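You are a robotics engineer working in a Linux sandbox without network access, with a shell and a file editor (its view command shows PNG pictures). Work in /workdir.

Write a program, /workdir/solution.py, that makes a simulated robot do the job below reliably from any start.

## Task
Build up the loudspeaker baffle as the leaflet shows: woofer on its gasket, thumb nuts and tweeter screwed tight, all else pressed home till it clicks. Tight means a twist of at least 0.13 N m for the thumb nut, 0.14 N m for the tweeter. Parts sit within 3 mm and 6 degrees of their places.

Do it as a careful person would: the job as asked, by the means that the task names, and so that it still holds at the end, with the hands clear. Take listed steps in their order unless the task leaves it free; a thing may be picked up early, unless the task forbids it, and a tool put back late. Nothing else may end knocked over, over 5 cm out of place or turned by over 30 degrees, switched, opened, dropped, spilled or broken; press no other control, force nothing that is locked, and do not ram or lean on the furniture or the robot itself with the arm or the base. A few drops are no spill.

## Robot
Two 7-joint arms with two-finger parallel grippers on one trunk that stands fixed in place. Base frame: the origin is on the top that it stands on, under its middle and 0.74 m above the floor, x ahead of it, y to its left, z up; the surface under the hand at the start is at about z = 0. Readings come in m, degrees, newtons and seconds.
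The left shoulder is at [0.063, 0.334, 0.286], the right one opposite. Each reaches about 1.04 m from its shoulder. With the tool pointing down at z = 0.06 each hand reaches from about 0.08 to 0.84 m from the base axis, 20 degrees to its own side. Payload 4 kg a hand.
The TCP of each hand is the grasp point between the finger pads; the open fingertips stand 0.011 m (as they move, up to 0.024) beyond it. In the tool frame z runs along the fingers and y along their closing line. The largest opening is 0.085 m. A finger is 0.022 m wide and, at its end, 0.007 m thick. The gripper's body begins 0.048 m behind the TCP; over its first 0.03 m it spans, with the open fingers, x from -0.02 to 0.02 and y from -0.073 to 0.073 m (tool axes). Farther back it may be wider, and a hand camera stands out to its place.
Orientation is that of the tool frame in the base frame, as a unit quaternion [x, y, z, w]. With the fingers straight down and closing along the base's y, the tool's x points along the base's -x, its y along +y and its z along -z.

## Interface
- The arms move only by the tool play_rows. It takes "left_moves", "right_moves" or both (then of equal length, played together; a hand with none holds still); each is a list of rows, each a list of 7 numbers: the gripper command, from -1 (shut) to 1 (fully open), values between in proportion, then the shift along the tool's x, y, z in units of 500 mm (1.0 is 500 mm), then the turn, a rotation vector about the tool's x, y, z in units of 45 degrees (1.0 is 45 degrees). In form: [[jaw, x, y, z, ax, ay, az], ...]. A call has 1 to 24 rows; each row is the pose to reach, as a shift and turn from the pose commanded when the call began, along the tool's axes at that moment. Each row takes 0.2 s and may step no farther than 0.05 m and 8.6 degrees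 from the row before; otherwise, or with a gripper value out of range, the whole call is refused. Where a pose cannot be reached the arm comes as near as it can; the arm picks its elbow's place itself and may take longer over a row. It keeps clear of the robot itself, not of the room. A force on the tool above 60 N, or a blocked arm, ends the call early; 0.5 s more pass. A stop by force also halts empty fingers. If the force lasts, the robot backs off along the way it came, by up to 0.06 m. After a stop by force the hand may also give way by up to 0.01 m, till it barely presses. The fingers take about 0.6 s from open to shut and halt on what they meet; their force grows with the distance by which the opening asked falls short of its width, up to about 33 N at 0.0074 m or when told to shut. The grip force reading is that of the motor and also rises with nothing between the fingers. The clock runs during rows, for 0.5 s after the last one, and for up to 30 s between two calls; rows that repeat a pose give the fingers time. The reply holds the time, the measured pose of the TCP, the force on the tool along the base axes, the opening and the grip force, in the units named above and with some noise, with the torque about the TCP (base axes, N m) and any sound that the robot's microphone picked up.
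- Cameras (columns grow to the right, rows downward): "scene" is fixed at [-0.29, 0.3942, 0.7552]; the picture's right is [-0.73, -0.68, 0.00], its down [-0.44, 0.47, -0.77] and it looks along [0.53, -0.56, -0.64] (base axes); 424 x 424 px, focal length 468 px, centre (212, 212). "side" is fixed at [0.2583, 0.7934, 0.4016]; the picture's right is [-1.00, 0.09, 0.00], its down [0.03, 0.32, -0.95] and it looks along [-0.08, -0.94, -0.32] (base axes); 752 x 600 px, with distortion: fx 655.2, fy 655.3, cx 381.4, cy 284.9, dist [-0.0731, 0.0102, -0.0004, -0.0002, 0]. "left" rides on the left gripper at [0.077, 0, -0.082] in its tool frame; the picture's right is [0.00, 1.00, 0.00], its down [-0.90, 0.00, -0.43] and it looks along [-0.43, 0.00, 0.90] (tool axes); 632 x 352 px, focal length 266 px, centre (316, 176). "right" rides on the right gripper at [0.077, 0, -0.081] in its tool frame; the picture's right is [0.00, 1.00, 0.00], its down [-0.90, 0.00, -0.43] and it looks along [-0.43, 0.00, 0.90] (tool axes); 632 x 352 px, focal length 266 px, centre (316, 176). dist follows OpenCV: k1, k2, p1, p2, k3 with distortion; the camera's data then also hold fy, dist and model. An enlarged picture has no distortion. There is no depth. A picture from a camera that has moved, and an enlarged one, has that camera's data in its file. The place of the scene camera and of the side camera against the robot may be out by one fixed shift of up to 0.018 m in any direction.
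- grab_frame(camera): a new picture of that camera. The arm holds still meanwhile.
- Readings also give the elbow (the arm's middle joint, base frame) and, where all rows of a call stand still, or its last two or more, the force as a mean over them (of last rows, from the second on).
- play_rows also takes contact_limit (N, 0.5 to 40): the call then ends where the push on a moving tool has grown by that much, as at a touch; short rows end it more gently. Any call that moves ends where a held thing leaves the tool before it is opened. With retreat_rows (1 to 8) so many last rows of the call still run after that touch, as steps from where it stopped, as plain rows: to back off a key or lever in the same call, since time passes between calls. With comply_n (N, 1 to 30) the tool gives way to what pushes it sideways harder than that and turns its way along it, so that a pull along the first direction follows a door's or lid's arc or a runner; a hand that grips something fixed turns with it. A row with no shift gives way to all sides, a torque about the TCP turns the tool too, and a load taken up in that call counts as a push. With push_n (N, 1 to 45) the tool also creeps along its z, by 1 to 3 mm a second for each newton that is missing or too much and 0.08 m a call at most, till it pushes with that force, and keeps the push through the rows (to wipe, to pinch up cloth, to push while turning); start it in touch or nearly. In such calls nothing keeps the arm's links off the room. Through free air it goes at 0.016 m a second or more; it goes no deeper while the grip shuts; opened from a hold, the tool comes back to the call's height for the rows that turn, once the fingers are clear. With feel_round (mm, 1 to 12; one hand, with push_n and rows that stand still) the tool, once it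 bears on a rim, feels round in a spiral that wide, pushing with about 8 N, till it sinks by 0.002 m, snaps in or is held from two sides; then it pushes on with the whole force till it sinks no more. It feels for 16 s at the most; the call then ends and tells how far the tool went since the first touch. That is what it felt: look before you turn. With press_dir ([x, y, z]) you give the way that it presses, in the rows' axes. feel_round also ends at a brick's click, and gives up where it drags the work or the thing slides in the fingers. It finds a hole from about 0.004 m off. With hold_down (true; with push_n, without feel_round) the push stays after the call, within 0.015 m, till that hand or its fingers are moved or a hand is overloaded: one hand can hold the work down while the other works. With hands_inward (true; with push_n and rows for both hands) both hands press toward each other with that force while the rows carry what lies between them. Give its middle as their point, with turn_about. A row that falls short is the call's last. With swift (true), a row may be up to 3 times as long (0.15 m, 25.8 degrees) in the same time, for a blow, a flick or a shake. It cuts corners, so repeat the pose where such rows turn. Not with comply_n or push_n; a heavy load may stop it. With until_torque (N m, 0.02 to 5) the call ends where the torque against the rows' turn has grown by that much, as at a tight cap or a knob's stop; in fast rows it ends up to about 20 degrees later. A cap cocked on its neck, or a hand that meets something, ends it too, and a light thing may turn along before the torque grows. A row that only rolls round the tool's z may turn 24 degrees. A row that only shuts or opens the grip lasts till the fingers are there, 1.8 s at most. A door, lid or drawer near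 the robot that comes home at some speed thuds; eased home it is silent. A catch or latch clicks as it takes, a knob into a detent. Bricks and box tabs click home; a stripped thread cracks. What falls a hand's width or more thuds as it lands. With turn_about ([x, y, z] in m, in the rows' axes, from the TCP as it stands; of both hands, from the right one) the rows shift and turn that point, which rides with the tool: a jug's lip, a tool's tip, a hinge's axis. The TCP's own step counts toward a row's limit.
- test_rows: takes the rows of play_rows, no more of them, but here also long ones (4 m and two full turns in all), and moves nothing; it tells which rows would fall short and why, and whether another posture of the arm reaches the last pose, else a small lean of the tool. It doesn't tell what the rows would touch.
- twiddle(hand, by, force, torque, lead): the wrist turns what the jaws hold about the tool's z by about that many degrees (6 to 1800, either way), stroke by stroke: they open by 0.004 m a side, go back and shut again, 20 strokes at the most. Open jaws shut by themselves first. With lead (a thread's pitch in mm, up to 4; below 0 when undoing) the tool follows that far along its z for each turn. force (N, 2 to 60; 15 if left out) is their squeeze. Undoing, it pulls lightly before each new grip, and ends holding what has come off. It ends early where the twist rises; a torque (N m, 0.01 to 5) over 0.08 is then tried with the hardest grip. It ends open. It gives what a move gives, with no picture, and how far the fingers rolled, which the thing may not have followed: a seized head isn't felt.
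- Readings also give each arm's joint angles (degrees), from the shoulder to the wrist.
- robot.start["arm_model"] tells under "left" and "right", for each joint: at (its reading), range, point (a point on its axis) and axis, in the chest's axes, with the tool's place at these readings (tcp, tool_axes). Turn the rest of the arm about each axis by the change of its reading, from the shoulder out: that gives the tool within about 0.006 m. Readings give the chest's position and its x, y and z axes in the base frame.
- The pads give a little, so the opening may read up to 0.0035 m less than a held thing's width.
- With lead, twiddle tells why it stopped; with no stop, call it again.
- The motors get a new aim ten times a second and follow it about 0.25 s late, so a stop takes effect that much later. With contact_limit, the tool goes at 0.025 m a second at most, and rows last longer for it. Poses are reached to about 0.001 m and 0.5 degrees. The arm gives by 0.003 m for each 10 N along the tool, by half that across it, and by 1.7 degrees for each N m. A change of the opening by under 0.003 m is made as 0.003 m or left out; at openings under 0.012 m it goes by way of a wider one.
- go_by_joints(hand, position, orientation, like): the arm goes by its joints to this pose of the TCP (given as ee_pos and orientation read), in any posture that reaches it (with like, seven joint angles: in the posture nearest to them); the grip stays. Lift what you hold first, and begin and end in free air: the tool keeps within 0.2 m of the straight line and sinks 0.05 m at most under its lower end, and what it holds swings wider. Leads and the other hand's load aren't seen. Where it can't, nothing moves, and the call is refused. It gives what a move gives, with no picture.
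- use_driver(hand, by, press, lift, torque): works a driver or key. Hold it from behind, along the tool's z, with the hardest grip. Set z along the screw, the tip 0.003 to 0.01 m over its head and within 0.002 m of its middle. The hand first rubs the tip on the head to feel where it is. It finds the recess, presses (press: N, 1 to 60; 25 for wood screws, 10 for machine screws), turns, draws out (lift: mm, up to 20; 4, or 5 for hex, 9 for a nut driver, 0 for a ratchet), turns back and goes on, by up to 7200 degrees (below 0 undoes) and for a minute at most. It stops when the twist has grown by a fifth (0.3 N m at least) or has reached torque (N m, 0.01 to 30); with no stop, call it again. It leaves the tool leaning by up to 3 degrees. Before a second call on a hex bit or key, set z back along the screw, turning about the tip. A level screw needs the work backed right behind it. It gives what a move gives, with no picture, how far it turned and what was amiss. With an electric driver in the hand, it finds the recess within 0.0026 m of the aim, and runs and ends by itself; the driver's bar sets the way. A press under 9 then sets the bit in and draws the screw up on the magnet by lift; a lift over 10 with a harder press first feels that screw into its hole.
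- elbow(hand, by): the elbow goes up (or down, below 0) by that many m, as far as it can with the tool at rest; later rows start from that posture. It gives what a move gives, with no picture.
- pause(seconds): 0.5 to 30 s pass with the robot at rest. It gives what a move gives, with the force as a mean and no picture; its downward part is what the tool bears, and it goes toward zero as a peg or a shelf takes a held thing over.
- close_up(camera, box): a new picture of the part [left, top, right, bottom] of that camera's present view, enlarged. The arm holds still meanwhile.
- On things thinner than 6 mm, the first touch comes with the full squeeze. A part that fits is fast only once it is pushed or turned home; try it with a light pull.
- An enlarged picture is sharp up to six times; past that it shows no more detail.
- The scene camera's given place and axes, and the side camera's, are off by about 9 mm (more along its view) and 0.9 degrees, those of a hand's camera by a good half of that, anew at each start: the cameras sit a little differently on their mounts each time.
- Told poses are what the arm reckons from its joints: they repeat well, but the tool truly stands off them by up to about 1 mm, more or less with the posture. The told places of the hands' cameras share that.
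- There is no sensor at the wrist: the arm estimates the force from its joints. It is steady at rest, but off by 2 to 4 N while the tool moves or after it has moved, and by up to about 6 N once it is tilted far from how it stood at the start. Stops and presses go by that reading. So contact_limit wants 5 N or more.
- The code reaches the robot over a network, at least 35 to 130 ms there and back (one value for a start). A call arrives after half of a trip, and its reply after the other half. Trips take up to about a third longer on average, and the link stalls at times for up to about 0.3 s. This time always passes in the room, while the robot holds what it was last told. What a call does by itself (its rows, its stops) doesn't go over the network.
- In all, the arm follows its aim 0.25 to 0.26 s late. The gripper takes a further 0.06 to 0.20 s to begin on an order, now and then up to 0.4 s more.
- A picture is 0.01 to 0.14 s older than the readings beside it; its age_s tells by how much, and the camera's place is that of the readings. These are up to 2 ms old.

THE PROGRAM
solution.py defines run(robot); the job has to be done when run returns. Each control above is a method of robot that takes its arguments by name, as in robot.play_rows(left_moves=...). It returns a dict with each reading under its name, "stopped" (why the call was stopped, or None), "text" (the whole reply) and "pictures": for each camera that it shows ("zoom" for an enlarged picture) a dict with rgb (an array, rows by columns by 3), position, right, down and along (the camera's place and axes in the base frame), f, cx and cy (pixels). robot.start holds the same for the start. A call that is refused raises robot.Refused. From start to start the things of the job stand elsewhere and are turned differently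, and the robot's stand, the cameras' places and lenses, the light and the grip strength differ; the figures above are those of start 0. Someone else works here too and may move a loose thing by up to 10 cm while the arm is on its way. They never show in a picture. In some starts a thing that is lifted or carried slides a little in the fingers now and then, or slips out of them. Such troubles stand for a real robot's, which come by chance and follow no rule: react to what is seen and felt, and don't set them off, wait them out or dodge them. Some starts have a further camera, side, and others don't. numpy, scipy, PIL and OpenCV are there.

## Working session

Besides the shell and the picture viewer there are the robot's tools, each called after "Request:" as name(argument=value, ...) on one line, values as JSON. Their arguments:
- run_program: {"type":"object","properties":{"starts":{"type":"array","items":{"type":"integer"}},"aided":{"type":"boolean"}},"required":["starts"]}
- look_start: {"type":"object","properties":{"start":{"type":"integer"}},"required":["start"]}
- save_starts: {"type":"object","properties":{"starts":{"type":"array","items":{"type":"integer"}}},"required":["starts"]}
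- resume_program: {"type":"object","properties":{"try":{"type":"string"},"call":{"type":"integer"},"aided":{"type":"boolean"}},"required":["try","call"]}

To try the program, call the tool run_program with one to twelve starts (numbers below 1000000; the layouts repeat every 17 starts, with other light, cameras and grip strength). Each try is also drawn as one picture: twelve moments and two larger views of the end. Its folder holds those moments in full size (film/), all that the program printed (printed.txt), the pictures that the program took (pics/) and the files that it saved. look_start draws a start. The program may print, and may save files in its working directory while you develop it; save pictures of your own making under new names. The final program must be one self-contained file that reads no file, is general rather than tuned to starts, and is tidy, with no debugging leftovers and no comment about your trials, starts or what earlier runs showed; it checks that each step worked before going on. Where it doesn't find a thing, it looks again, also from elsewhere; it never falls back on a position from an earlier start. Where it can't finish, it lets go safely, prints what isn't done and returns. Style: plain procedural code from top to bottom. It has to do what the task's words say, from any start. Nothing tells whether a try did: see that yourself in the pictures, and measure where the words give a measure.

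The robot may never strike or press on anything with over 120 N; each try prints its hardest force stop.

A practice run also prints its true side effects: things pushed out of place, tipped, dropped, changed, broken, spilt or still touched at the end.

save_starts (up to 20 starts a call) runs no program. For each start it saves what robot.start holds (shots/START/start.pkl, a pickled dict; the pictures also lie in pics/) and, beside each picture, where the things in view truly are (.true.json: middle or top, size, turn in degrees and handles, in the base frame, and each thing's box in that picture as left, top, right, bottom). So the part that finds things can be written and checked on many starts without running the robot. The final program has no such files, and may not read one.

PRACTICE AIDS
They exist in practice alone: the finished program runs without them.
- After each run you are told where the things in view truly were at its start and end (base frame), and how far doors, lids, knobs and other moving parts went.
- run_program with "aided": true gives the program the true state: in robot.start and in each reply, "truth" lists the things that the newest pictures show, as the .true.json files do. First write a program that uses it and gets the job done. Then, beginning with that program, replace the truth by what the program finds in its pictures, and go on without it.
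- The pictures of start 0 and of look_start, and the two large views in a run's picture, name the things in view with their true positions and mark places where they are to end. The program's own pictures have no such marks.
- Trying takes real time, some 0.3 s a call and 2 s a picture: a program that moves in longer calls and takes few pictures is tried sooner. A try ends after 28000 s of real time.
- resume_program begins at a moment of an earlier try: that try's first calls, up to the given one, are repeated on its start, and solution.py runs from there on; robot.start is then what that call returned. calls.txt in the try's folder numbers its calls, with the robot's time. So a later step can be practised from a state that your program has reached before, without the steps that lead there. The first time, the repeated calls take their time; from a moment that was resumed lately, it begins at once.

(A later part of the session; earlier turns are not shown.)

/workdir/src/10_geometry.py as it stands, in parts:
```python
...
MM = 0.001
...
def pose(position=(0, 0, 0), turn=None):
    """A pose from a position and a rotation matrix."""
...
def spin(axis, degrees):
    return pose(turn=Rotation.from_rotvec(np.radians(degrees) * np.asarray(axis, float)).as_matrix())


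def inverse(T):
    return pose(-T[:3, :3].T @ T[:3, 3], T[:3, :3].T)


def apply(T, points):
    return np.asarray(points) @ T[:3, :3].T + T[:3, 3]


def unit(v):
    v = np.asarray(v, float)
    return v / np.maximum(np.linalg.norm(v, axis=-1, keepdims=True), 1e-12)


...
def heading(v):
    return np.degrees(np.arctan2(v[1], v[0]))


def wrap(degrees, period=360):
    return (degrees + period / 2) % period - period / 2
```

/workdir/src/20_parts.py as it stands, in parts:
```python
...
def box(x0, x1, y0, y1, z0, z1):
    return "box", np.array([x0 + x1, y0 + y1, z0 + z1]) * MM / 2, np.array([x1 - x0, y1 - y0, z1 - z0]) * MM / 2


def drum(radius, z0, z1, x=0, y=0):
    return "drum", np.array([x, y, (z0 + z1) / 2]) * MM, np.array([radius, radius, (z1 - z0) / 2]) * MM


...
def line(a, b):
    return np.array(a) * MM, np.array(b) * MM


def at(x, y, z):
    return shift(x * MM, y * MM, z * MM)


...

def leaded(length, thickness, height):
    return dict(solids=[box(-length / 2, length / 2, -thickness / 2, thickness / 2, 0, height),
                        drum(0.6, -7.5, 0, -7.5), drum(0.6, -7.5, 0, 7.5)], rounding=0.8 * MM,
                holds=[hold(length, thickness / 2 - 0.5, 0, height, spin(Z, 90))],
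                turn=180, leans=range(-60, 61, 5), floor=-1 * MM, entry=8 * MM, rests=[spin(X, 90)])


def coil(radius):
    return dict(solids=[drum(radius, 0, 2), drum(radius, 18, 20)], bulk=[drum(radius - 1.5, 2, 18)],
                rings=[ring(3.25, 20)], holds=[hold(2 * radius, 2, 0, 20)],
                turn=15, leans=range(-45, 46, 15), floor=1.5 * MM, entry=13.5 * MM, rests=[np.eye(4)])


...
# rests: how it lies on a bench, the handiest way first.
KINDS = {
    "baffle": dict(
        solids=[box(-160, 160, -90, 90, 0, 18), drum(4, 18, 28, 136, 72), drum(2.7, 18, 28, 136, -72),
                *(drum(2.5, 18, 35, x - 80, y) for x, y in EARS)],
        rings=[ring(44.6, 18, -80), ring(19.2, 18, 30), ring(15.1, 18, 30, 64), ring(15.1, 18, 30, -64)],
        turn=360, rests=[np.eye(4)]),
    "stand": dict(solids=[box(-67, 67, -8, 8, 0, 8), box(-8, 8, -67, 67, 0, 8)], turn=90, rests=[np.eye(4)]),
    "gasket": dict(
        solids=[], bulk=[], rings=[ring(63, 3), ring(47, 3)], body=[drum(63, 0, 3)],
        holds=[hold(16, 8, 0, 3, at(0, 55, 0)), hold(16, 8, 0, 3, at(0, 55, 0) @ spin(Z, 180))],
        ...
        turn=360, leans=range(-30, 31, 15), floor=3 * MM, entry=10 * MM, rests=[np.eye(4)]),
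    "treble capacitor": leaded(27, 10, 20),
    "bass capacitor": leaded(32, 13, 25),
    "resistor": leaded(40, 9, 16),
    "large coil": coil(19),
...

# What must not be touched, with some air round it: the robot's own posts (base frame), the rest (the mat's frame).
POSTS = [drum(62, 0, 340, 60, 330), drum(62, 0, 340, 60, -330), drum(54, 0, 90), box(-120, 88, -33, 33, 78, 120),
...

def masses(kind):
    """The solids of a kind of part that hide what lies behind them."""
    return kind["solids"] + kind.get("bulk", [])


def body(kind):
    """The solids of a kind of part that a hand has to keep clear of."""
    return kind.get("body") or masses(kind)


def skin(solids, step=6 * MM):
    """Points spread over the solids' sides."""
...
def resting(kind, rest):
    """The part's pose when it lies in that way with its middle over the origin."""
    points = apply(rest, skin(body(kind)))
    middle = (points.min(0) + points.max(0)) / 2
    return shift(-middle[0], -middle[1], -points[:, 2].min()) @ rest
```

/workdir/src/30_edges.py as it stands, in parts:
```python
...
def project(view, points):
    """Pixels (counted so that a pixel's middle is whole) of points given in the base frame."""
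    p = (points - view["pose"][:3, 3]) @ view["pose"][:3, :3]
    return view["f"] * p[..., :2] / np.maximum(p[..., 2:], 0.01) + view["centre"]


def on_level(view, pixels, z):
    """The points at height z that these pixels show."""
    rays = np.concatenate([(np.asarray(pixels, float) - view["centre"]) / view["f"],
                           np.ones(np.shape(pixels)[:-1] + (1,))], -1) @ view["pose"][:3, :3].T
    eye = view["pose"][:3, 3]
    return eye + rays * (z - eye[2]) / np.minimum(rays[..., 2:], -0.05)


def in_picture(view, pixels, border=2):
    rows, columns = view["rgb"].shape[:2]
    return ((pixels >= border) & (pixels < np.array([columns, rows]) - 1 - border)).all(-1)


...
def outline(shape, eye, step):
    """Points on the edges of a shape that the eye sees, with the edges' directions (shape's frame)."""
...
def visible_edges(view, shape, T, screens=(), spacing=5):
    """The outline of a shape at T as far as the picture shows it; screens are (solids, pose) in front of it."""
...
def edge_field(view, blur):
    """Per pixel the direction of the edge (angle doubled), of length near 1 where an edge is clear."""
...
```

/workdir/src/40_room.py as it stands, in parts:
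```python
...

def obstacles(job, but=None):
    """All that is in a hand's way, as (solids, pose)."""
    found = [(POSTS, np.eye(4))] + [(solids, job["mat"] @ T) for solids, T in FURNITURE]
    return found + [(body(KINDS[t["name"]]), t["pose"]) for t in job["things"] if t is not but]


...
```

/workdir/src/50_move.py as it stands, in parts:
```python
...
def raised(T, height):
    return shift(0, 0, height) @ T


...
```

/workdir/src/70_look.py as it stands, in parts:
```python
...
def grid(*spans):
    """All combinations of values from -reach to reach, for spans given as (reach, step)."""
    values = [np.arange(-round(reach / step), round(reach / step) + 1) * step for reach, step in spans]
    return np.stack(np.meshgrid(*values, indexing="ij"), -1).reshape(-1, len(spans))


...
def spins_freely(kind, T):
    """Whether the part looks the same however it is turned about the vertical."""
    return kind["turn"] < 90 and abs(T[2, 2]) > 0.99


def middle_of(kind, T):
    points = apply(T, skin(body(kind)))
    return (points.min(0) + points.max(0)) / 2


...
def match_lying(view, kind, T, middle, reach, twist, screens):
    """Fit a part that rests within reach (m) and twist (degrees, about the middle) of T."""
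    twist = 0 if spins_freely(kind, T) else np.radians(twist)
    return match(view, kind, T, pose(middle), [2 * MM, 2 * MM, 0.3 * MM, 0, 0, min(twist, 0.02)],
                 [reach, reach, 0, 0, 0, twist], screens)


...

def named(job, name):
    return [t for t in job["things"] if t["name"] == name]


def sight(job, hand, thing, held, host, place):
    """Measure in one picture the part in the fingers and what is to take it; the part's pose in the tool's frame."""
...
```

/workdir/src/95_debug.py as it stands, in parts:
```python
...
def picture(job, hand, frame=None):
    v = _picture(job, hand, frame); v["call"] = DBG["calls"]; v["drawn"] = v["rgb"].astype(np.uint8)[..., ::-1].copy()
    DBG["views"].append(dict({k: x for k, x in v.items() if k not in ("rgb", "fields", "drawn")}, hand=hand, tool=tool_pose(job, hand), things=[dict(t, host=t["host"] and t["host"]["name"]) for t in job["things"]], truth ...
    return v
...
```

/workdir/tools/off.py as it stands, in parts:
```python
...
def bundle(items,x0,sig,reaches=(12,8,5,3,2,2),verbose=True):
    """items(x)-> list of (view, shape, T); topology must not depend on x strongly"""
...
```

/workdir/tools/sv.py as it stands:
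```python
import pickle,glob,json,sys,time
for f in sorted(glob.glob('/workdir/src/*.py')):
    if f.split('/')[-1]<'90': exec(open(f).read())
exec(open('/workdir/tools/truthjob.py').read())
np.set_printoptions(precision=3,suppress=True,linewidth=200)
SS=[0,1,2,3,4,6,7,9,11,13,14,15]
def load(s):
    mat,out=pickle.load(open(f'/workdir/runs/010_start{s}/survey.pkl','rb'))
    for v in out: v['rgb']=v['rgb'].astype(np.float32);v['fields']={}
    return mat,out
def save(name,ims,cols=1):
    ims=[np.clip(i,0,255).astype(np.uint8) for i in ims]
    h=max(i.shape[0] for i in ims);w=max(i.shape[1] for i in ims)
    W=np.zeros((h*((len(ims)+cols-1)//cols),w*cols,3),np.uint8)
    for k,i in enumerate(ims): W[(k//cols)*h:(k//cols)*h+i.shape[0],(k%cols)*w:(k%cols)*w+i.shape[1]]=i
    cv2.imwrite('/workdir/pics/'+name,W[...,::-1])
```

View /workdir/pics/t.png

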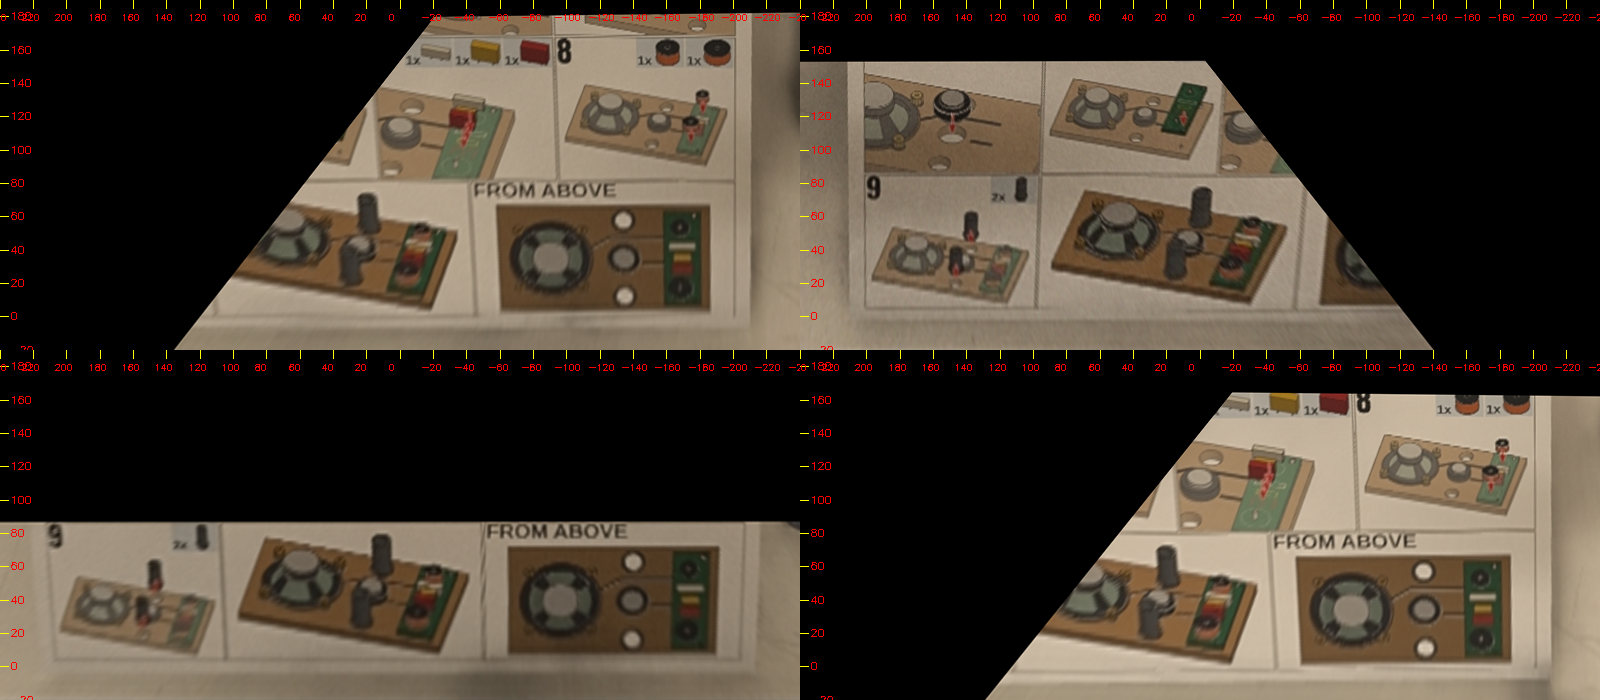

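```bash
cd /workdir && python - <<'EOF'
p='src/20_parts.py';s=open(p).read()
s=s.replace('''def at(x, y, z):''','''def loop(*corners):
    return [line(a, b) for a, b in zip(corners, corners[1:] + corners[:1])]


def at(x, y, z):''')
s=s.replace('''KINDS = {
    "baffle"''','''KINDS = {
    "mat": dict(
        solids=[box(-114, 37, -316, -266, 0, 18)], turn=360, rests=[np.eye(4)],
        lines=loop((165, 352, 0), (165, -352, 0), (-165, -352, 0), (-165, 352, 0))),
    "leaflet": dict(
        solids=[], body=[box(-5, 200, -217, 217, -10, 335)], turn=360, rests=[spin(Y, 33)],
        lines=loop((0, -57, 11), (0, -184, 11), (0, -184, 73), (0, -57, 73))
        + loop((0, 210, 0), (0, -210, 0), (0, -210, 320), (0, 210, 320))),
    "baffle"''')
i=s.index('# What must not be touched');j=s.index('def masses')
s=s[:i]+'''# What must not be touched, with some air round it: the robot's own posts (base frame), the room (the mat's frame).
POSTS = [drum(62, 0, 340, 60, 330), drum(62, 0, 340, 60, -330), drum(54, 0, 90), box(-120, 88, -33, 33, 78, 120),
         box(-150, 10, -25, 25, 100, 600)]
FURNITURE = [box(420, 500, -900, 900, 0, 900), box(335, 500, -900, 900, 385, 1200),
             box(-175, 122, -560, -394, 0, 28), drum(29, 0, 136, 85, -424), box(-75, 38, -450, -406, 0, 80),
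             drum(12, 0, 45, -130, -428), box(-140, 125, -560, -464, 0, 136), box(-200, 200, -900, -540, 0, 140),
             box(165, 420, -900, -475, 0, 300), box(-170, 170, 480, 900, 0, 70), box(165, 420, 480, 900, 0, 300)]


'''+s[j:]
open(p,'w').write(s)
p='src/40_room.py';s=open(p).read()
s=s.replace('''    found = [(POSTS, np.eye(4))] + [(solids, job["mat"] @ T) for solids, T in FURNITURE]
''','''    found = [(POSTS, np.eye(4))] + [(FURNITURE, mat["pose"]) for mat in named(job, "mat")]
''')
s=s.replace('''def obstacles(job''','''def named(job, name):
    return [t for t in job["things"] if t["name"] == name]


def obstacles(job''')
open(p,'w').write(s)
p='src/70_look.py';s=open(p).read()
s=s.replace('''def named(job, name):
    return [t for t in job["things"] if t["name"] == name]


''','')
open(p,'w').write(s)
p='src/60_plan.py';s=open(p).read()
s=s.replace('job["mat"]','named(job, "mat")[0]["pose"]')
open(p,'w').write(s)
EOF
cat > /tmp/a.py <<'EOF'
exec(open('/workdir/tools/off.py').read())
exec(open('/workdir/tools/sv.py').read())
# measure mat and rack
def shape(x):
    return dict(solids=[box(*x[2:6],0,x[6])],lines=loop((x[0],x[1],0),(x[0],-x[1],0),(-x[0],-x[1],0),(-x[0],x[1],0)))
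for s in (1,2,3,7,13):
    m,o=load(s)
    V=[o[k] for k in (1,3,5,7)]
    for v in V: v['screens']=v['screens']
    def items(x): return [(v,shape(x[3:]),m@at(x[0],x[1],0)@spin(Z,x[2])) for v in V]
    res=least_squares
    x=np.array([0,-3,0,165,352,-114,37,-316,-266,18.])
    try:
        x,sd=bundle(items,x,[5,5,.5,3,3,8,8,8,8,3],verbose=False);print(s,x.round(1))
    except Exception as e: print(e)
EOF
python /tmp/a.py
```

```text
1 [   1.4   -3.1   -0.2  165.8  352.7 -114.    35.5 -322.6 -272.7   16.8]
2 [   0.4   -3.     0.5  165.9  353.2 -113.6   37.9 -322.  -273.3   17.6]
3 [   0.5   -3.9    0.2  165.8  353.7 -114.3   35.5 -323.4 -273.6   16.2]
7 [  -1.    -4.1   -0.5  165.7  353.4 -113.1   36.3 -323.1 -273.6   16.7]
13 [  -1.    -5.3    0.2  165.9  352.3 -113.9   37.  -321.9 -272.    16.8]
```

```bash
cd /workdir && sed -i 's/box(-114, 37, -316, -266, 0, 18)/box(-114, 36, -323, -273, 0, 17)/; s/loop((165, 352, 0), (165, -352, 0), (-165, -352, 0), (-165, 352, 0))/loop((166, 353, 0), (166, -353, 0), (-166, -353, 0), (-166, 353, 0))/' src/20_parts.py
cat > src/75_find.py <<'EOF'

# ---------------------------------------------------------------- finding things

def level_map(view, z, pixel):
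    """The edges of a picture, redrawn as a map of the level z, and the place of each of its cells."""
    rows, columns = view["rgb"].shape[:2]
    corners = on_level(view, [(0, 0), (columns, 0), (0, rows), (columns, rows)], z)
    low, high = (np.clip(v, view["pose"][:3, 3] - 0.55, view["pose"][:3, 3] + 0.55) for v in (corners.min(0), corners.max(0)))
    x, y = np.meshgrid(np.arange(low[0], high[0], pixel), np.arange(low[1], high[1], pixel))
    places = np.dstack([x, y, np.full(x.shape, z)])
    pixels = project(view, places)
    soft = cv2.GaussianBlur(view["rgb"], (0, 0), 0.4 * pixel * view["f"] / (view["pose"][2, 3] - z))
    chart = dict(rgb=cv2.remap(soft, pixels.astype(np.float32), None, cv2.INTER_LINEAR, borderMode=cv2.BORDER_REPLICATE),
                 fields={})
    return (edge_field(chart, 1.2) * in_picture(view, pixels, 0)[..., None]).astype(np.float32), places


def likely_poses(view, kind, T, allowed, count):
    """Where, lying as at T, the part's outline from above best follows the picture's edges."""
    size = np.linalg.norm(np.ptp(apply(T, skin(body(kind)))[:, :2], axis=0))
    pixel = max(size / 60, 1 * MM)
    points, directions = outline(kind, apply(inverse(T), 2 * Z), 1.5 * pixel)
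    points, directions = apply(T, points), directions @ T[:3, :3].T
    level = np.median(points[:, 2])
    keep = (np.abs(points[:, 2] - level) < 3 * pixel + 2 * MM) & (np.abs(directions[:, 2]) < 0.5)
    field, places = level_map(view, level, pixel)
    half = int(np.linalg.norm(points[keep, :2], axis=1).max() / pixel) + 2
    padded = np.pad(field, ((half, half), (half, half), (0, 0)))
    yaws = [0] if spins_freely(kind, T) else np.arange(0, 180, 150 / half)
    best, best_yaw = np.full(field.shape[:2], -1.0), np.zeros(field.shape[:2])
    for yaw in yaws:
        cells = np.rint(apply(spin(Z, yaw), points[keep]) / pixel).astype(int) + half
        dx, dy, _ = unit(apply(spin(Z, yaw), directions[keep])).T
        pattern = np.zeros((2 * half + 1, 2 * half + 1, 2), np.float32)
        np.add.at(pattern, (cells[:, 1], cells[:, 0]), np.column_stack([dy * dy - dx * dx, -2 * dx * dy]) / len(cells))
        score = cv2.matchTemplate(padded, pattern, cv2.TM_CCORR)
        best_yaw[score > best], best = yaw, np.maximum(score, best)
    peaks = (best >= cv2.dilate(best, np.ones((half, half)))) & (best > 0.2)
    found = [(best[r, c], places[r, c] * (1, 1, 0), best_yaw[r, c]) for r, c in np.argwhere(peaks)]
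    found = (pose(place) @ spin(Z, yaw) @ T for _, place, yaw in sorted(found, key=lambda f: -f[0]) if allowed(place))
    return [S for S, _ in zip(found, range(count))]


def look_alikes(kind, T):
    """The poses that a part at T is easily mistaken for, T among them."""
    middle = middle_of(kind, T)
    reverse = pose(middle) @ spin(Z, 180) @ pose(-middle) @ T
    return [T] if spins_freely(kind, T) or (kind["turn"] <= 180 and T[2, 2] > 0.99) else [T, reverse]


def best_match(view, kind, T, reach, twist, screens):
    fits = [match_lying(view, kind, S, middle_of(kind, S), reach, twist, screens) for S in look_alikes(kind, T)]
    return max(fits, key=lambda fit: fit[1])
EOF
cat > /tmp/a.py <<'EOF'
exec(open('/workdir/tools/sv.py').read())
for s in SS:
    m,o=load(s);v=o[0];t0=time.time()
    tr=[t for t in v['truth'] if t['name']=='loudspeaker baffle'][0]
    k=KINDS['baffle']
    C=likely_poses(v,k,np.eye(4),lambda p:True,3)
    F=[best_match(v,k,T,8*MM,5,[]) for T in C]
    T,sh=max(F,key=lambda f:f[1])
    out='%d baffle %s err %s %.1f'%(s,[round(f[1],2) for f in F],((T[:2,3]-tr['centre'][:2])*1000).round(1),wrap(heading(T[:,0])-tr['yaw']))
    M,sh=match_lying(v,KINDS['mat'],pose(T[:3,3]*(1,1,0)),T[:3,3],0.1,5,[(masses(k),T)])
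    out+=' mat %.2f %s %.1f'%(sh,M[:3,3],heading(M[:,0]))
    L0=M@at(171,4,0)@spin(Y,33)
    Lf,sh=match_lying(o[1],KINDS['leaflet'],L0,L0[:3,3],0.045,4,[])
    print(out,'leaf %.2f'%sh,((inverse(M)@Lf)[:3,3]*1000).round(0),round(heading(Lf[:,0]),1),'%.1fs'%(time.time()-t0))
EOF
python /tmp/a.py
```

```text
0 baffle [np.float64(0.89), np.float64(0.48)] err [-2.2  3.1] -0.7 mat 0.78 [ 0.37 -0.09  0.  ] -0.5 leaf 0.90 [167. -25.  -0.] -0.5 0.5s
1 baffle [np.float64(0.96), np.float64(0.46), np.float64(0.51)] err [ 0.9 -0.2] 0.3 mat 0.99 [ 0.372 -0.092 -0.   ] -0.0 leaf 0.87 [174.   3.  -0.] 0.0 0.5s
2 baffle [np.float64(0.87), np.float64(0.34)] err [ 2.6 -1.3] 0.6 mat 0.96 [ 0.375 -0.292 -0.   ] -0.0 leaf 0.87 [177.   4.  -0.] 1.8 0.4s
3 baffle [np.float64(0.95)] err [ 1.6 -1.2] 0.4 mat 0.95 [ 0.323 -0.044 -0.   ] 0.2 leaf 0.86 [174.   3.  -0.] 0.1 0.2s
4 baffle [np.float64(1.0), np.float64(0.55), np.float64(0.52)] err [ 0.9 -0.5] -0.1 mat 0.99 [ 0.372 -0.294  0.   ] -0.0 leaf 0.91 [173.   4.  -0.] -0.2 0.5s
6 baffle [np.float64(0.86), np.float64(0.45), np.float64(0.49)] err [-0.8  1.6] 0.2 mat 0.95 [ 0.371 -0.091  0.   ] 0.1 leaf 0.72 [174.   4.  -0.] 0.3 0.5s
7 baffle [np.float64(0.95), np.float64(0.49)] err [-2.7 -0.3] 0.0 mat 0.95 [ 0.369 -0.093  0.   ] 0.0 leaf 0.93 [179.  13.   0.] -0.2 0.4s
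9 baffle [np.float64(0.95), np.float64(0.44)] err [-1.9 -1.2] 0.3 mat 0.95 [ 0.37  -0.095  0.   ] 0.2 leaf 0.86 [174.   4.  -0.] 0.2 0.3s
11 baffle [np.float64(0.56), np.float64(0.47)] err [ -2.5 -60.5] -179.6 mat 0.96 [ 0.369 -0.094  0.   ] 0.2 leaf 0.70 [187. -28.  -0.] -2.4 0.5s
13 baffle [np.float64(0.97), np.float64(0.36)] err [ 0.1 -2.2] 0.4 mat 0.96 [ 0.371 -0.095 -0.   ] 0.3 leaf 0.86 [174.   4.  -0.] 0.3 0.3s
14 baffle [np.float64(0.91), np.float64(0.44)] err [-0.7  1.1] 0.0 mat 1.00 [ 0.371 -0.091  0.   ] -0.0 leaf 0.70 [182.  27.   0.] -1.5 0.4s
15 baffle [np.float64(0.46), np.float64(0.46)] err [  0.5 -57.1] -178.5 mat 0.98 [ 0.372 -0.09   0.   ] -0.1 leaf 0.86 [175.   1.   0.] -0.1 0.4s
```

```bash
cd /workdir && python - <<'EOF'
p='src/75_find.py';s=open(p).read()
s=s.replace("np.arange(0, 180, 150 / half)","np.arange(0, kind[\"turn\"] if T[2, 2] > 0.99 else 360, 150 / half)")
open(p,'w').write(s)
EOF
cat > /tmp/a.py <<'EOF'
exec(open('/workdir/tools/sv.py').read())
import collections
R=collections.defaultdict(list);rows=[]
for s in SS:
    m,o=load(s);v=o[0];t0=time.time()
    k=KINDS['baffle']
    B,sh=max([best_match(v,k,T,8*MM,5,[]) for T in likely_poses(v,k,np.eye(4),lambda p:True,3)],key=lambda f:f[1])
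    M,sh2=match_lying(v,KINDS['mat'],pose(B[:3,3]*(1,1,0)),B[:3,3],0.1,5,[(masses(k),B)])
    th={}
    for w in o:
        for t in w['truth']: th[(t['name'],tuple(t['centre']))]=t
    TR=[x for x in map(from_truth,th.values()) if x]
    def allowed(p):
        q=apply(inverse(M),p);b=apply(inverse(B),p)
        return -.385<q[1]<.36 and q[0]<.31 and p[0]>0.02 and not(abs(b[0])<.16 and abs(b[1])<.09) and not (q[0]>.17 and abs(q[1])<.19) and not(-.114<q[0]<.036 and -.323<q[1]<-.273)
    for vi,v in enumerate(o):
        if v['tag']!='tile': continue
        for name,k in KINDS.items():
            if name in('mat','leaflet','baffle','stand'): continue
            for rest in k['rests']:
                T0=raised(resting(k,rest),8*MM if name=='gasket' else 0)
                for rank,T in enumerate(likely_poses(v,k,T0,allowed,6 if name=='nut' else 3)):
                    S,sh=best_match(v,k,T,4*MM,6,[(masses(KINDS['baffle']),B)])
                    c=middle_of(k,S)
                    d=[(np.linalg.norm(middle_of(KINDS[t['name']],t['pose'])[:2]-c[:2]),i) for i,t in enumerate(TR) if t['name']!='baffle']
                    dd,i=min(d);t=TR[i]
                    good=t['name']==name and dd<.008 and abs(abs(t['pose'][2,2])-abs(S[2,2]))<.3
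                    flip=good and not spins_freely(k,S) and name!='woofer' and (np.dot(S[:3,2],t['pose'][:3,2])<0 or (name=='board' and S[:3,0]@t['pose'][:3,0]<0))
                    px=project(v,apply(S,skin(body(k))))
                    rows.append(dict(s=s,vi=vi,name=name,rank=rank,share=sh,good=good,flip=flip,near=t['name'] if dd<.03 else '',i=i,S=S,inside=in_picture(v,px).mean()))
    seen={r['i'] for r in rows if r['s']==s and r['good']}
    print(s,'%.2f %.2f'%(sh,sh2),'missing',[t['name'] for i,t in enumerate(TR) if i not in seen and t['name']!='baffle'],'%.0fs'%(time.time()-t0),flush=True)
pickle.dump(rows,open('/tmp/rows.pkl','wb'))
for name in KINDS:
    r=[x for x in rows if x['name']==name]
    if not r: continue
    best=collections.defaultdict(float)
    for x in r:
        if x['good']: best[x['s'],x['i']]=max(best[x['s'],x['i']],x['share'])
    print(name,'true min',np.sort(list(best.values()))[:4].round(2),'flips',sum(x['flip'] for x in r),'/',sum(x['good'] for x in r),'false',[(round(float(x['share']),2),x['near'][:6]) for x in sorted([x for x in r if not x['good']],key=lambda x:-x['share'])[:7]])
EOF
python /tmp/a.py
```

```text
0 0.36 0.78 missing ['tube', 'tube'] 23s
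1 0.27 0.99 missing ['tube', 'tube'] 25s
2 0.25 0.88 missing ['tube', 'tube'] 24s
3 0.17 0.95 missing ['tube', 'tube'] 24s
4 0.16 0.99 missing ['woofer', 'tube', 'tube'] 18s
6 0.13 0.96 missing ['tube', 'tube'] 25s
7 0.27 0.97 missing [] 24s
9 0.22 0.95 missing ['tube', 'board'] 21s
11 0.25 0.96 missing ['tube', 'tube'] 24s
13 0.18 0.81 missing ['tube', 'tube'] 25s
14 0.20 1.00 missing ['tube', 'tube'] 24s
15 0.16 0.95 missing ['tube', 'tube', 'bass capacitor'] 25s
gasket true min [0.97 0.97 0.98 0.98] flips 0 / 13 false [(0.56, 'gasket'), (0.56, 'gasket'), (0.52, ''), (0.5, 'gasket'), (0.5, ''), (0.49, 'woofer'), (0.49, '')]
woofer true min [0.63 0.68 0.71 0.73] flips 0 / 11 false [(0.4, ''), (0.38, ''), (0.37, 'gasket'), (0.36, 'gasket'), (0.36, ''), (0.35, 'gasket'), (0.34, '')]
nut true min [0.85 0.91 0.94 0.94] flips 0 / 88 false [(0.9, ''), (0.9, ''), (0.89, ''), (0.89, 'nut'), (0.87, ''), (0.82, ''), (0.82, '')]
tweeter true min [0.93 0.93 0.93 0.94] flips 0 / 13 false [(0.69, ''), (0.69, ''), (0.66, 'board'), (0.66, ''), (0.65, ''), (0.64, ''), (0.61, '')]
board true min [0.95 0.96 0.96 0.96] flips 0 / 13 false [(0.54, ''), (0.51, ''), (0.51, 'resist'), (0.5, ''), (0.49, 'resist'), (0.49, ''), (0.48, '')]
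treble capacitor true min [0.85 0.86 0.89 0.92] flips 1 / 18 false [(0.94, 'board'), (0.87, 'board'), (0.86, 'board'), (0.83, 'board'), (0.82, 'bass c'), (0.81, ''), (0.81, 'board')]
bass capacitor true min [0.76 0.84 0.91 0.93] flips 3 / 16 false [(0.91, 'board'), (0.87, 'treble'), (0.83, 'bass c'), (0.82, 'board'), (0.82, 'board'), (0.81, ''), (0.81, 'board')]
resistor true min [0.74 0.8  0.84 0.86] flips 0 / 15 false [(0.86, 'gasket'), (0.85, ''), (0.83, 'gasket'), (0.83, 'gasket'), (0.82, 'gasket'), (0.81, ''), (0.81, 'gasket')]
large coil true min [0.92 0.95 0.95 0.95] flips 0 / 17 false [(0.99, ''), (0.99, ''), (0.99, ''), (0.99, ''), (0.97, ''), (0.95, ''), (0.89, '')]
small coil true min [0.95 0.96 0.96 0.98] flips 0 / 20 false [(0.98, ''), (0.98, ''), (0.98, ''), (0.97, ''), (0.96, ''), (0.95, ''), (0.91, '')]
tube true min [0.64 0.81 0.91] flips 0 / 4 false [(0.73, ''), (0.72, 'tweete'), (0.69, ''), (0.68, ''), (0.66, 'board'), (0.66, 'tweete'), (0.65, '')]
```

```bash
cd /workdir && cat > /tmp/b.py <<'EOF'
exec(open('/workdir/tools/sv.py').read())
rows=pickle.load(open('/tmp/rows.pkl','rb'));D={s:load(s)[1] for s in SS}
def crop(r):
    v=D[r['s']][r['vi']];k=KINDS[r['name']];c=project(v,middle_of(k,r['S']));z=2.0 if r['name']=='tube' else 3
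    A=np.array([[z,0,90-z*c[0]],[0,z,90-z*c[1]]]);im=cv2.warpAffine(v['rgb'],A,(180,180),flags=cv2.INTER_CUBIC).clip(0,255).astype(np.uint8).copy()
    for u in project(v,apply(r['S'],visible_edges(v,k,r['S'])[0])): cv2.circle(im,tuple(np.rint(A@[*u,1]).astype(int).tolist()),1,(0,255,0),-1)
    cv2.putText(im,'%d %s %.2f'%(r['s'],r['name'][:7],r['share']),(2,12),0,.45,(255,255,0));return im
ims=[]
for name in('nut','large coil','resistor','bass capacitor'):
    ims+=[crop(r) for r in sorted([x for x in rows if x['name']==name and not x['good'] and not x['near']],key=lambda x:-x['share'])[:8]]
ims+=[crop(r) for r in [x for x in rows if x['name']=='tube' and x['near']=='tube' and abs(x['S'][2,2])<.5][:8]]
save('t.png',ims,8)
EOF
python /tmp/b.py
```

```text
(no output)
```

View /workdir/pics/t.png

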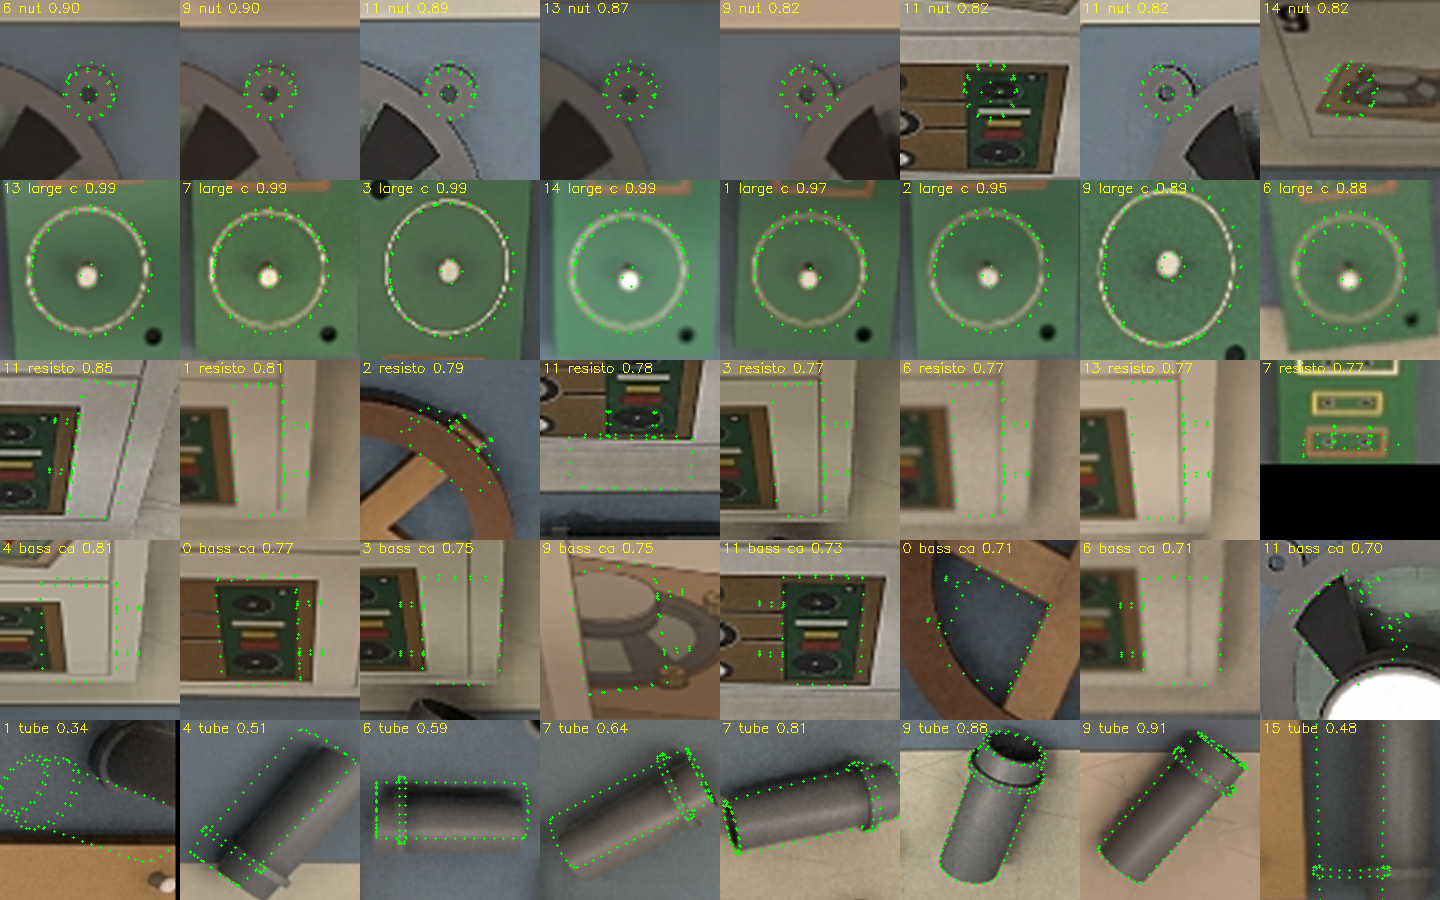

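```bash
cd /workdir && python - <<'EOF'
p='src/75_find.py';s=open(p).read()
s=s.replace('''def level_map(view, z, pixel):
    """The edges of a picture, redrawn as a map of the level z, and the place of each of its cells."""
''','''def uncovered(view, bodies):
    """Which pixels show none of these bodies."""
    mask = np.ones(view["rgb"].shape[:2], np.uint8)
    for solids, T in [*bodies, *view["screens"]]:
        for solid in solids:
            points = np.maximum(apply(T, skin([solid], max(solid[2].max() / 5, 2 * MM))), (-9, -9, 0))
            points = points[(points - view["pose"][:3, 3]) @ view["pose"][:3, 2] > 0.02]
            if len(points):
                cv2.fillConvexPoly(mask, cv2.convexHull(np.rint(project(view, points)).astype(np.int32)), 0)
    return cv2.erode(mask, np.ones((5, 5)))


def level_map(view, mask, z, pixel):
    """The edges of a picture within the mask, redrawn as a map of the level z, and the place of each of its cells."""
''')
s=s.replace('''    pixels = project(view, places)
''','''    pixels = project(view, places).astype(np.float32)
''')
s=s.replace('''    chart = dict(rgb=cv2.remap(soft, pixels.astype(np.float32), None, cv2.INTER_LINEAR, borderMode=cv2.BORDER_REPLICATE),
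                 fields={})
    return (edge_field(chart, 1.2) * in_picture(view, pixels, 0)[..., None]).astype(np.float32), places''','''    chart = dict(rgb=cv2.remap(soft, pixels, None, cv2.INTER_LINEAR, borderMode=cv2.BORDER_REPLICATE), fields={})
    return (edge_field(chart, 1.2) * cv2.remap(mask, pixels, None, cv2.INTER_NEAREST)[..., None]).astype(np.float32), places''')
s=s.replace("def likely_poses(view, kind, T, allowed, count):","def likely_poses(view, mask, kind, T, allowed, count):").replace("level_map(view, level, pixel)","level_map(view, mask, level, pixel)")
s=s.replace("    found = (pose(place) @ spin(Z, yaw) @ T for _, place, yaw in sorted(found, key=lambda f: -f[0]) if allowed(place))\n    return [S for S, _ in zip(found, range(count))]","    found = ((score, pose(place) @ spin(Z, yaw) @ T) for score, place, yaw in sorted(found, key=lambda f: -f[0]) if allowed(place))\n    return [S for S, _ in zip(found, range(count))]")
open(p,'w').write(s)
EOF
cat > /tmp/a.py <<'EOF'
exec(open('/workdir/tools/sv.py').read())
import collections
rows=[]
ORDER=['woofer','gasket','board','tweeter','tube','large coil','small coil','bass capacitor','treble capacitor','resistor','nut']
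def colour(v,k,S):
    m=1-uncovered(dict(v,screens=[]),[(body(k),S)]);m=cv2.erode(m,np.ones((7,7)))
    return np.median(v['rgb'][m>0],axis=0) if m.sum() else np.ones(3)
for s in SS:
    m,o=load(s);v=o[0];t0=time.time()
    k=KINDS['baffle']
    B,sh=max([best_match(v,k,T,8*MM,5,[]) for _,T in likely_poses(v,uncovered(v,[]),k,np.eye(4),lambda p:True,3)],key=lambda f:f[1])
    M,sh2=match_lying(v,KINDS['mat'],pose(B[:3,3]*(1,1,0)),B[:3,3],0.1,5,[(masses(k),B)])
    L0=M@at(171,4,0)@spin(Y,33);Lf,_=match_lying(o[1],KINDS['leaflet'],L0,L0[:3,3],0.045,4,[])
    th={}
    for w in o:
        for t in w['truth']: th[(t['name'],tuple(t['centre']))]=t
    TR=[x for x in map(from_truth,th.values()) if x]
    def allowed(p):
        q=apply(inverse(M),p)
        return -.385<q[1]<.36 and q[0]<.31 and p[0]>0.02
    for vi,v in enumerate(o):
        if v['tag']!='tile': continue
        known=[(body(KINDS[n]),T) for n,T in(('baffle',B),('mat',M),('leaflet',Lf))]+[(FURNITURE[2:],M)]
        gp=apply(M,np.mgrid[-.16:.16:.01,-.35:.35:.01,0:1].reshape(3,-1).T);px=project(v,gp);px=np.rint(px[in_picture(v,px)]).astype(int);px=px[uncovered(v,known)[px[:,1],px[:,0]]>0];ref=np.median(v['rgb'][px[:,1],px[:,0]],axis=0)
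        for name in ORDER:
            k=KINDS[name];mask=uncovered(v,known)
            for rest in k['rests']:
                T0=raised(resting(k,rest),8*MM if name=='gasket' else 0)
                for rank,(sc,T) in enumerate(likely_poses(v,mask,k,T0,allowed,6 if name=='nut' else 4)):
                    S,share=best_match(v,k,T,5*MM,6,known[:1])
                    c=middle_of(k,S)
                    d=[(np.linalg.norm(middle_of(KINDS[t['name']],t['pose'])[:2]-c[:2]),i) for i,t in enumerate(TR) if t['name']!='baffle']
                    dd,i=min(d);t=TR[i]
                    good=t['name']==name and dd<.008 and abs(abs(t['pose'][2,2])-abs(S[2,2]))<.3
                    flip=good and not spins_freely(k,S) and name!='woofer' and (np.dot(S[:3,2],t['pose'][:3,2])<0 or (name=='board' and S[:3,0]@t['pose'][:3,0]<0))
                    px=project(v,apply(S,skin(body(k))))
                    rows.append(dict(s=s,vi=vi,name=name,rank=rank,sc=sc,share=share,good=good,flip=flip,near=t['name'] if dd<.03 else '',i=i,S=S,inside=in_picture(v,px).mean(),col=np.log(colour(v,k,S)/ref)))
            known+=[(body(k),t['pose']) for t in TR if t['name']==name]
    seen={r['i'] for r in rows if r['s']==s and r['good']}
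    print(s,'%.2f %.2f'%(sh,sh2),'missing',[t['name'] for i,t in enumerate(TR) if i not in seen and t['name']!='baffle'],'%.0fs'%(time.time()-t0),flush=True)
pickle.dump(rows,open('/tmp/rows.pkl','wb'))
for name in KINDS:
    r=[x for x in rows if x['name']==name and x['inside']>.95]
    if not r: continue
    best=collections.defaultdict(float);bs=collections.defaultdict(float)
    for x in r:
        if x['good']: best[x['s'],x['i']]=max(best[x['s'],x['i']],x['share']);bs[x['s'],x['i']]=max(bs[x['s'],x['i']],x['sc'])
    C=np.array([x['col'] for x in r if x['good']]);C=np.column_stack([C[:,1],C[:,0]-C[:,1],C[:,2]-C[:,1]])
    print(name,len(best),'true',np.sort(list(best.values()))[:3].round(2),np.sort(list(bs.values()))[:3].round(2),'flips',sum(x['flip'] for x in r),'false',[(round(float(x['share']),2),round(float(x['sc']),2),x['near'][:4]) for x in sorted([x for x in r if not x['good']],key=lambda x:-x['share']-x['sc'])[:4]],'col',C.min(0).round(2),C.max(0).round(2))
EOF
python /tmp/a.py
```

```text
0 0.91 0.78 missing ['tube'] 25s
1 0.99 0.99 missing ['tube'] 27s
2 0.96 0.88 missing ['tube'] 25s
3 0.96 0.95 missing ['tube', 'tube'] 25s
4 1.00 0.99 missing ['woofer'] 18s
6 0.86 0.96 missing ['tube', 'tube'] 25s
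7 0.95 0.97 missing [] 25s
9 0.93 0.95 missing [] 25s
11 0.98 0.96 missing ['tube'] 27s
13 0.98 0.81 missing ['tube', 'tube'] 28s
14 0.93 1.00 missing ['tube', 'tube'] 30s
15 0.91 0.95 missing ['tube'] 31s
gasket 12 true [0.97 0.98 0.98] [0.7  0.73 0.74] flips 0 false [(0.38, 0.29, 'bass'), (0.4, 0.2, ''), (0.34, 0.25, ''), (0.29, 0.28, '')] col [-0.35  0.35 -0.26] [-0.25  0.41 -0.18]
woofer 11 true [0.63 0.68 0.71] [0.27 0.29 0.3 ] flips 0 false [(0.37, 0.45, 'gask'), (0.31, 0.44, 'gask'), (0.31, 0.36, 'gask'), (0.26, 0.41, 'gask')] col [-0.2   0.07 -0.12] [-0.09  0.11 -0.06]
nut 48 true [0.85 0.91 0.94] [0.59 0.63 0.76] flips 0 false [(0.89, 0.62, 'nut'), (0.74, 0.64, 'nut'), (0.78, 0.58, 'nut'), (0.73, 0.57, 'nut')] col [-0.51 -0.01 -1.3 ] [ 0.95  0.48 -0.11]
tweeter 11 true [0.93 0.93 0.93] [0.77 0.79 0.82] flips 0 false [(0.54, 0.67, 'larg'), (0.49, 0.69, 'larg'), (0.48, 0.66, 'larg'), (0.54, 0.6, 'smal')] col [-0.67  0.13 -0.14] [-0.28  0.18 -0.05]
board 11 true [0.95 0.96 0.96] [0.23 0.42 0.45] flips 0 false [(0.79, 0.23, ''), (0.67, 0.28, ''), (0.67, 0.23, ''), (0.5, 0.39, '')] col [-0.16 -0.42 -0.43] [ 0.11 -0.18 -0.27]
treble capacitor 12 true [0.85 0.86 0.89] [0.57 0.58 0.6 ] flips 1 false [(0.79, 0.45, 'resi'), (0.74, 0.42, 'resi'), (0.81, 0.35, 'resi'), (0.75, 0.39, 'nut')] col [ 0.45  0.27 -1.45] [ 0.62  0.35 -0.69]
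bass capacitor 12 true [0.76 0.79 0.84] [0.81 0.82 0.82] flips 2 false [(0.83, 0.87, 'bass'), (0.8, 0.79, 'treb'), (0.81, 0.77, 'treb'), (0.83, 0.69, 'treb')] col [-0.79  0.82 -0.21] [-0.14  1.27 -0.11]
resistor 12 true [0.74 0.8  0.84] [0.68 0.7  0.71] flips 0 false [(0.81, 0.36, 'nut'), (0.77, 0.38, 'nut'), (0.67, 0.42, ''), (0.74, 0.3, '')] col [ 0.53  0.12 -0.15] [ 0.88  0.18 -0.08]
large coil 12 true [0.92 0.95 0.95] [0.79 0.8  0.88] flips 0 false [(0.65, 0.75, 'smal'), (0.64, 0.73, 'smal'), (0.6, 0.68, 'smal'), (0.59, 0.68, 'smal')] col [-0.99  0.1  -0.1 ] [-0.26  0.24 -0.04]
small coil 12 true [0.95 0.95 0.96] [0.77 0.81 0.83] flips 0 false [(0.76, 0.59, 'smal'), (0.65, 0.61, 'treb'), (0.64, 0.61, 'smal'), (0.65, 0.6, 'treb')] col [-0.88  0.11 -0.14] [-0.23  0.24 -0.04]
tube 10 true [0.51 0.6  0.64] [0.39 0.63 0.64] flips 0 false [(0.69, 0.84, 'tube'), (0.54, 0.92, ''), (0.61, 0.82, ''), (0.48, 0.94, '')] col [-0.79  0.07 -0.08] [ 0.01  0.15 -0.03]
```

```bash
cd /workdir && python - <<'EOF'
p='src/75_find.py';s=open(p).read()
i=s.index('def level_map');j=s.index('def look_alikes')
s=s[:i]+'''def mat_colour(view, mat, mask):
    """The mat's colour in this picture."""
    pixels = project(view, apply(mat["pose"], grid((0.15, 0.01), (0.34, 0.01), (0, 1))))
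    columns, rows = np.rint(pixels[in_picture(view, pixels)]).astype(int).T
    colours = view["rgb"][rows, columns][mask[rows, columns] > 0]
    return np.median(colours, axis=0) if len(colours) > 20 else np.median(view["rgb"], axis=(0, 1))


def tinted(view, reference, tint):
    """Which pixels have a part's colour, given as ranges of brightness, redness and blueness against the mat's."""
    red, green, blue = np.log((cv2.GaussianBlur(view["rgb"], (0, 0), 1) + 1) / (reference + 1)).transpose(2, 0, 1)
    shades = np.dstack([green, red - green, blue - green])
    return ((shades > np.array(tint)[:, 0]) & (shades < np.array(tint)[:, 1])).all(2).astype(np.float32)


def level_map(view, mask, colour, z, pixel):
    """A picture's edges and colour marks within the mask, redrawn as a map of the level z, and each cell's place."""
    rows, columns = view["rgb"].shape[:2]
    eye = view["pose"][:3, 3]
    corners = np.clip(on_level(view, [(0, 0), (columns, 0), (0, rows), (columns, rows)], z), eye - 0.55, eye + 0.55)
    x, y = np.meshgrid(*(np.arange(corners[:, k].min(), corners[:, k].max(), pixel) for k in (0, 1)))
    places = np.dstack([x, y, np.full(x.shape, z)])
    pixels = project(view, places).astype(np.float32)
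    soft = cv2.GaussianBlur(np.dstack([view["rgb"], colour]), (0, 0), 0.4 * pixel * view["f"] / (eye[2] - z))
    chart = cv2.remap(soft, pixels, None, cv2.INTER_LINEAR, borderMode=cv2.BORDER_REPLICATE)
    layers = np.dstack([edge_field(dict(rgb=chart[..., :3], fields={}), 1.2), chart[..., 3]])
    return (layers * cv2.remap(mask, pixels, None, cv2.INTER_NEAREST)[..., None]).astype(np.float32), places


def pattern(kind, T, points, directions, pixel, half):
    """What a level map shows of a part at T: its edges, and its colour inside the rim but not outside."""
    out = np.zeros((2 * half + 1, 2 * half + 1, 3), np.float32)
    cells = np.rint(apply(T, points) / pixel).astype(int) + half
    dx, dy, _ = (directions @ T[:3, :3].T).T
    np.add.at(out, (cells[:, 1], cells[:, 0]), np.column_stack([dy * dy - dx * dx, -2 * dx * dy, 0 * dx]) / len(cells))
    foot = np.zeros(out.shape[:2], np.uint8)
    for solid in body(kind):
        corners = np.rint(apply(T, skin([solid], solid[2].max() / 2))[:, :2] / pixel).astype(np.int32) + half
        cv2.fillConvexPoly(foot, cv2.convexHull(corners), 1)
    inside, outside = foot - cv2.erode(foot, np.ones((11, 11))), cv2.dilate(foot, np.ones((9, 9))) - foot
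    out[..., 2] = inside / inside.sum() - 0.5 * outside / outside.sum()
    return out


def likely_poses(view, mask, colour, kind, T):
    """The poses, lying as at T, that best suit the picture's edges and colours, each with its score; the best first."""
    spread = apply(T, skin(body(kind)))[:, :2]
    radius = np.linalg.norm(spread, axis=1).max()
    pixel = max(radius / 30, 1 * MM)
    points, directions = outline(kind, apply(inverse(T), 2 * Z), 1.5 * pixel)
    heights = apply(T, points)[:, 2]
    level = np.median(heights)
    keep = (np.abs(heights - level) < 3 * pixel + 2 * MM) & (np.abs(directions @ T[2, :3]) < 0.5)
    layers, places = level_map(view, mask, colour, level, pixel)
    half = int(radius / pixel) + 6
    padded = np.pad(layers, ((half, half), (half, half), (0, 0)))
    best, best_yaw = np.full(layers.shape[:2], -1.0), np.zeros(layers.shape[:2])
    for yaw in [0] if spins_freely(kind, T) else np.arange(0, kind["turn"] if T[2, 2] > 0.99 else 360, 180 / half):
        shape = pattern(kind, spin(Z, yaw) @ T, points[keep], directions[keep], pixel, half)
        score = cv2.matchTemplate(padded, shape, cv2.TM_CCORR)
        best_yaw[score > best], best = yaw, np.maximum(score, best)
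    peaks = np.argwhere((best >= cv2.dilate(best, np.ones((half, half)))) & (best > 0.25))
    found = [(best[r, c], pose(places[r, c] * (1, 1, 0)) @ spin(Z, best_yaw[r, c]) @ T) for r, c in peaks]
    return sorted(found, key=lambda f: -f[0])


'''+s[j:]
open(p,'w').write(s)
p='src/20_parts.py';s=open(p).read()
s=s.replace('''def leaded(length, thickness, height):
    return dict(solids''','''def leaded(length, thickness, height, tint):
    return dict(tint=tint, solids''')
s=s.replace('leaded(27, 10, 20)','leaded(27, 10, 20, [(0.1, 0.9), (0.15, 0.5), (-2.5, -0.5)])').replace('leaded(32, 13, 25)','leaded(32, 13, 25, [(-1.3, 0.3), (0.6, 2), (-0.4, 0.05)])').replace('leaded(40, 9, 16)','leaded(40, 9, 16, [(0.35, 1.4), (0.02, 0.24), (-0.19, 0)])')
s=s.replace('''def coil(radius):
    return dict(solids''','''def coil(radius):
    return dict(tint=GREY, solids''')
s=s.replace('def leaded(','GREY = [(-1.5, 0.25), (0.05, 0.3), (-0.19, -0.02)]\n\n\ndef leaded(')
for n,t in (('gasket','[(-0.7, 0.1), (0.26, 0.6), (-0.4, -0.1)]'),('woofer','GREY'),('nut','[(-1, 1.3), (-0.05, 0.7), (-2.5, -0.4)]'),('tweeter','GREY'),('board','[(-0.7, 0.4), (-0.8, -0.08), (-0.6, -0.15)]'),('tube','GREY')):
    s=s.replace('    "%s": dict(\n'%n,'    "%s": dict(\n        tint=%s,\n'%(n,t))
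open(p,'w').write(s)
s=open('/tmp/a.py').read()
s=s.replace("likely_poses(v,uncovered(v,[]),k,np.eye(4),lambda p:True,3)]","likely_poses(v,uncovered(v,[]),0*v['rgb'][...,0],k,np.eye(4))[:3]]")
s=s.replace("enumerate(likely_poses(v,mask,k,T0,allowed,6 if name=='nut' else 4))","enumerate([f for f in likely_poses(v,mask,tinted(v,ref,k['tint']),k,T0) if allowed(middle_of(k,f[1]))][:6 if name=='nut' else 3])")
s=s.replace("for x in r if not x['good']]","for x in r if not x['good'] and x['near']!=name]").replace(",'col',C.min(0).round(2),C.max(0).round(2)","")
s=s.replace("S,share=best_match(v,k,T,5*MM,6,known[:1])","S,share=best_match(v,k,T,9*MM if name=='tube' else 5*MM,6,known[:1])")
open('/tmp/a.py','w').write(s)
EOF
python /tmp/a.py
```

```text
0 0.89 0.78 missing [] 53s
1 0.99 0.99 missing ['tube'] 50s
2 0.97 0.88 missing [] 52s
3 0.97 0.95 missing ['tube'] 55s
4 1.00 0.99 missing ['woofer', 'treble capacitor'] 41s
6 0.99 0.95 missing ['tube'] 63s
7 0.94 0.97 missing ['bass capacitor'] 56s
9 0.94 0.95 missing [] 55s
11 0.98 0.96 missing [] 46s
13 0.98 0.80 missing ['tube'] 48s
14 0.94 1.00 missing ['tube', 'tube'] 51s
Still running in the background as job /tmp/bash_jobs.1000/387ee4b0fdef (pid 3117).
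```

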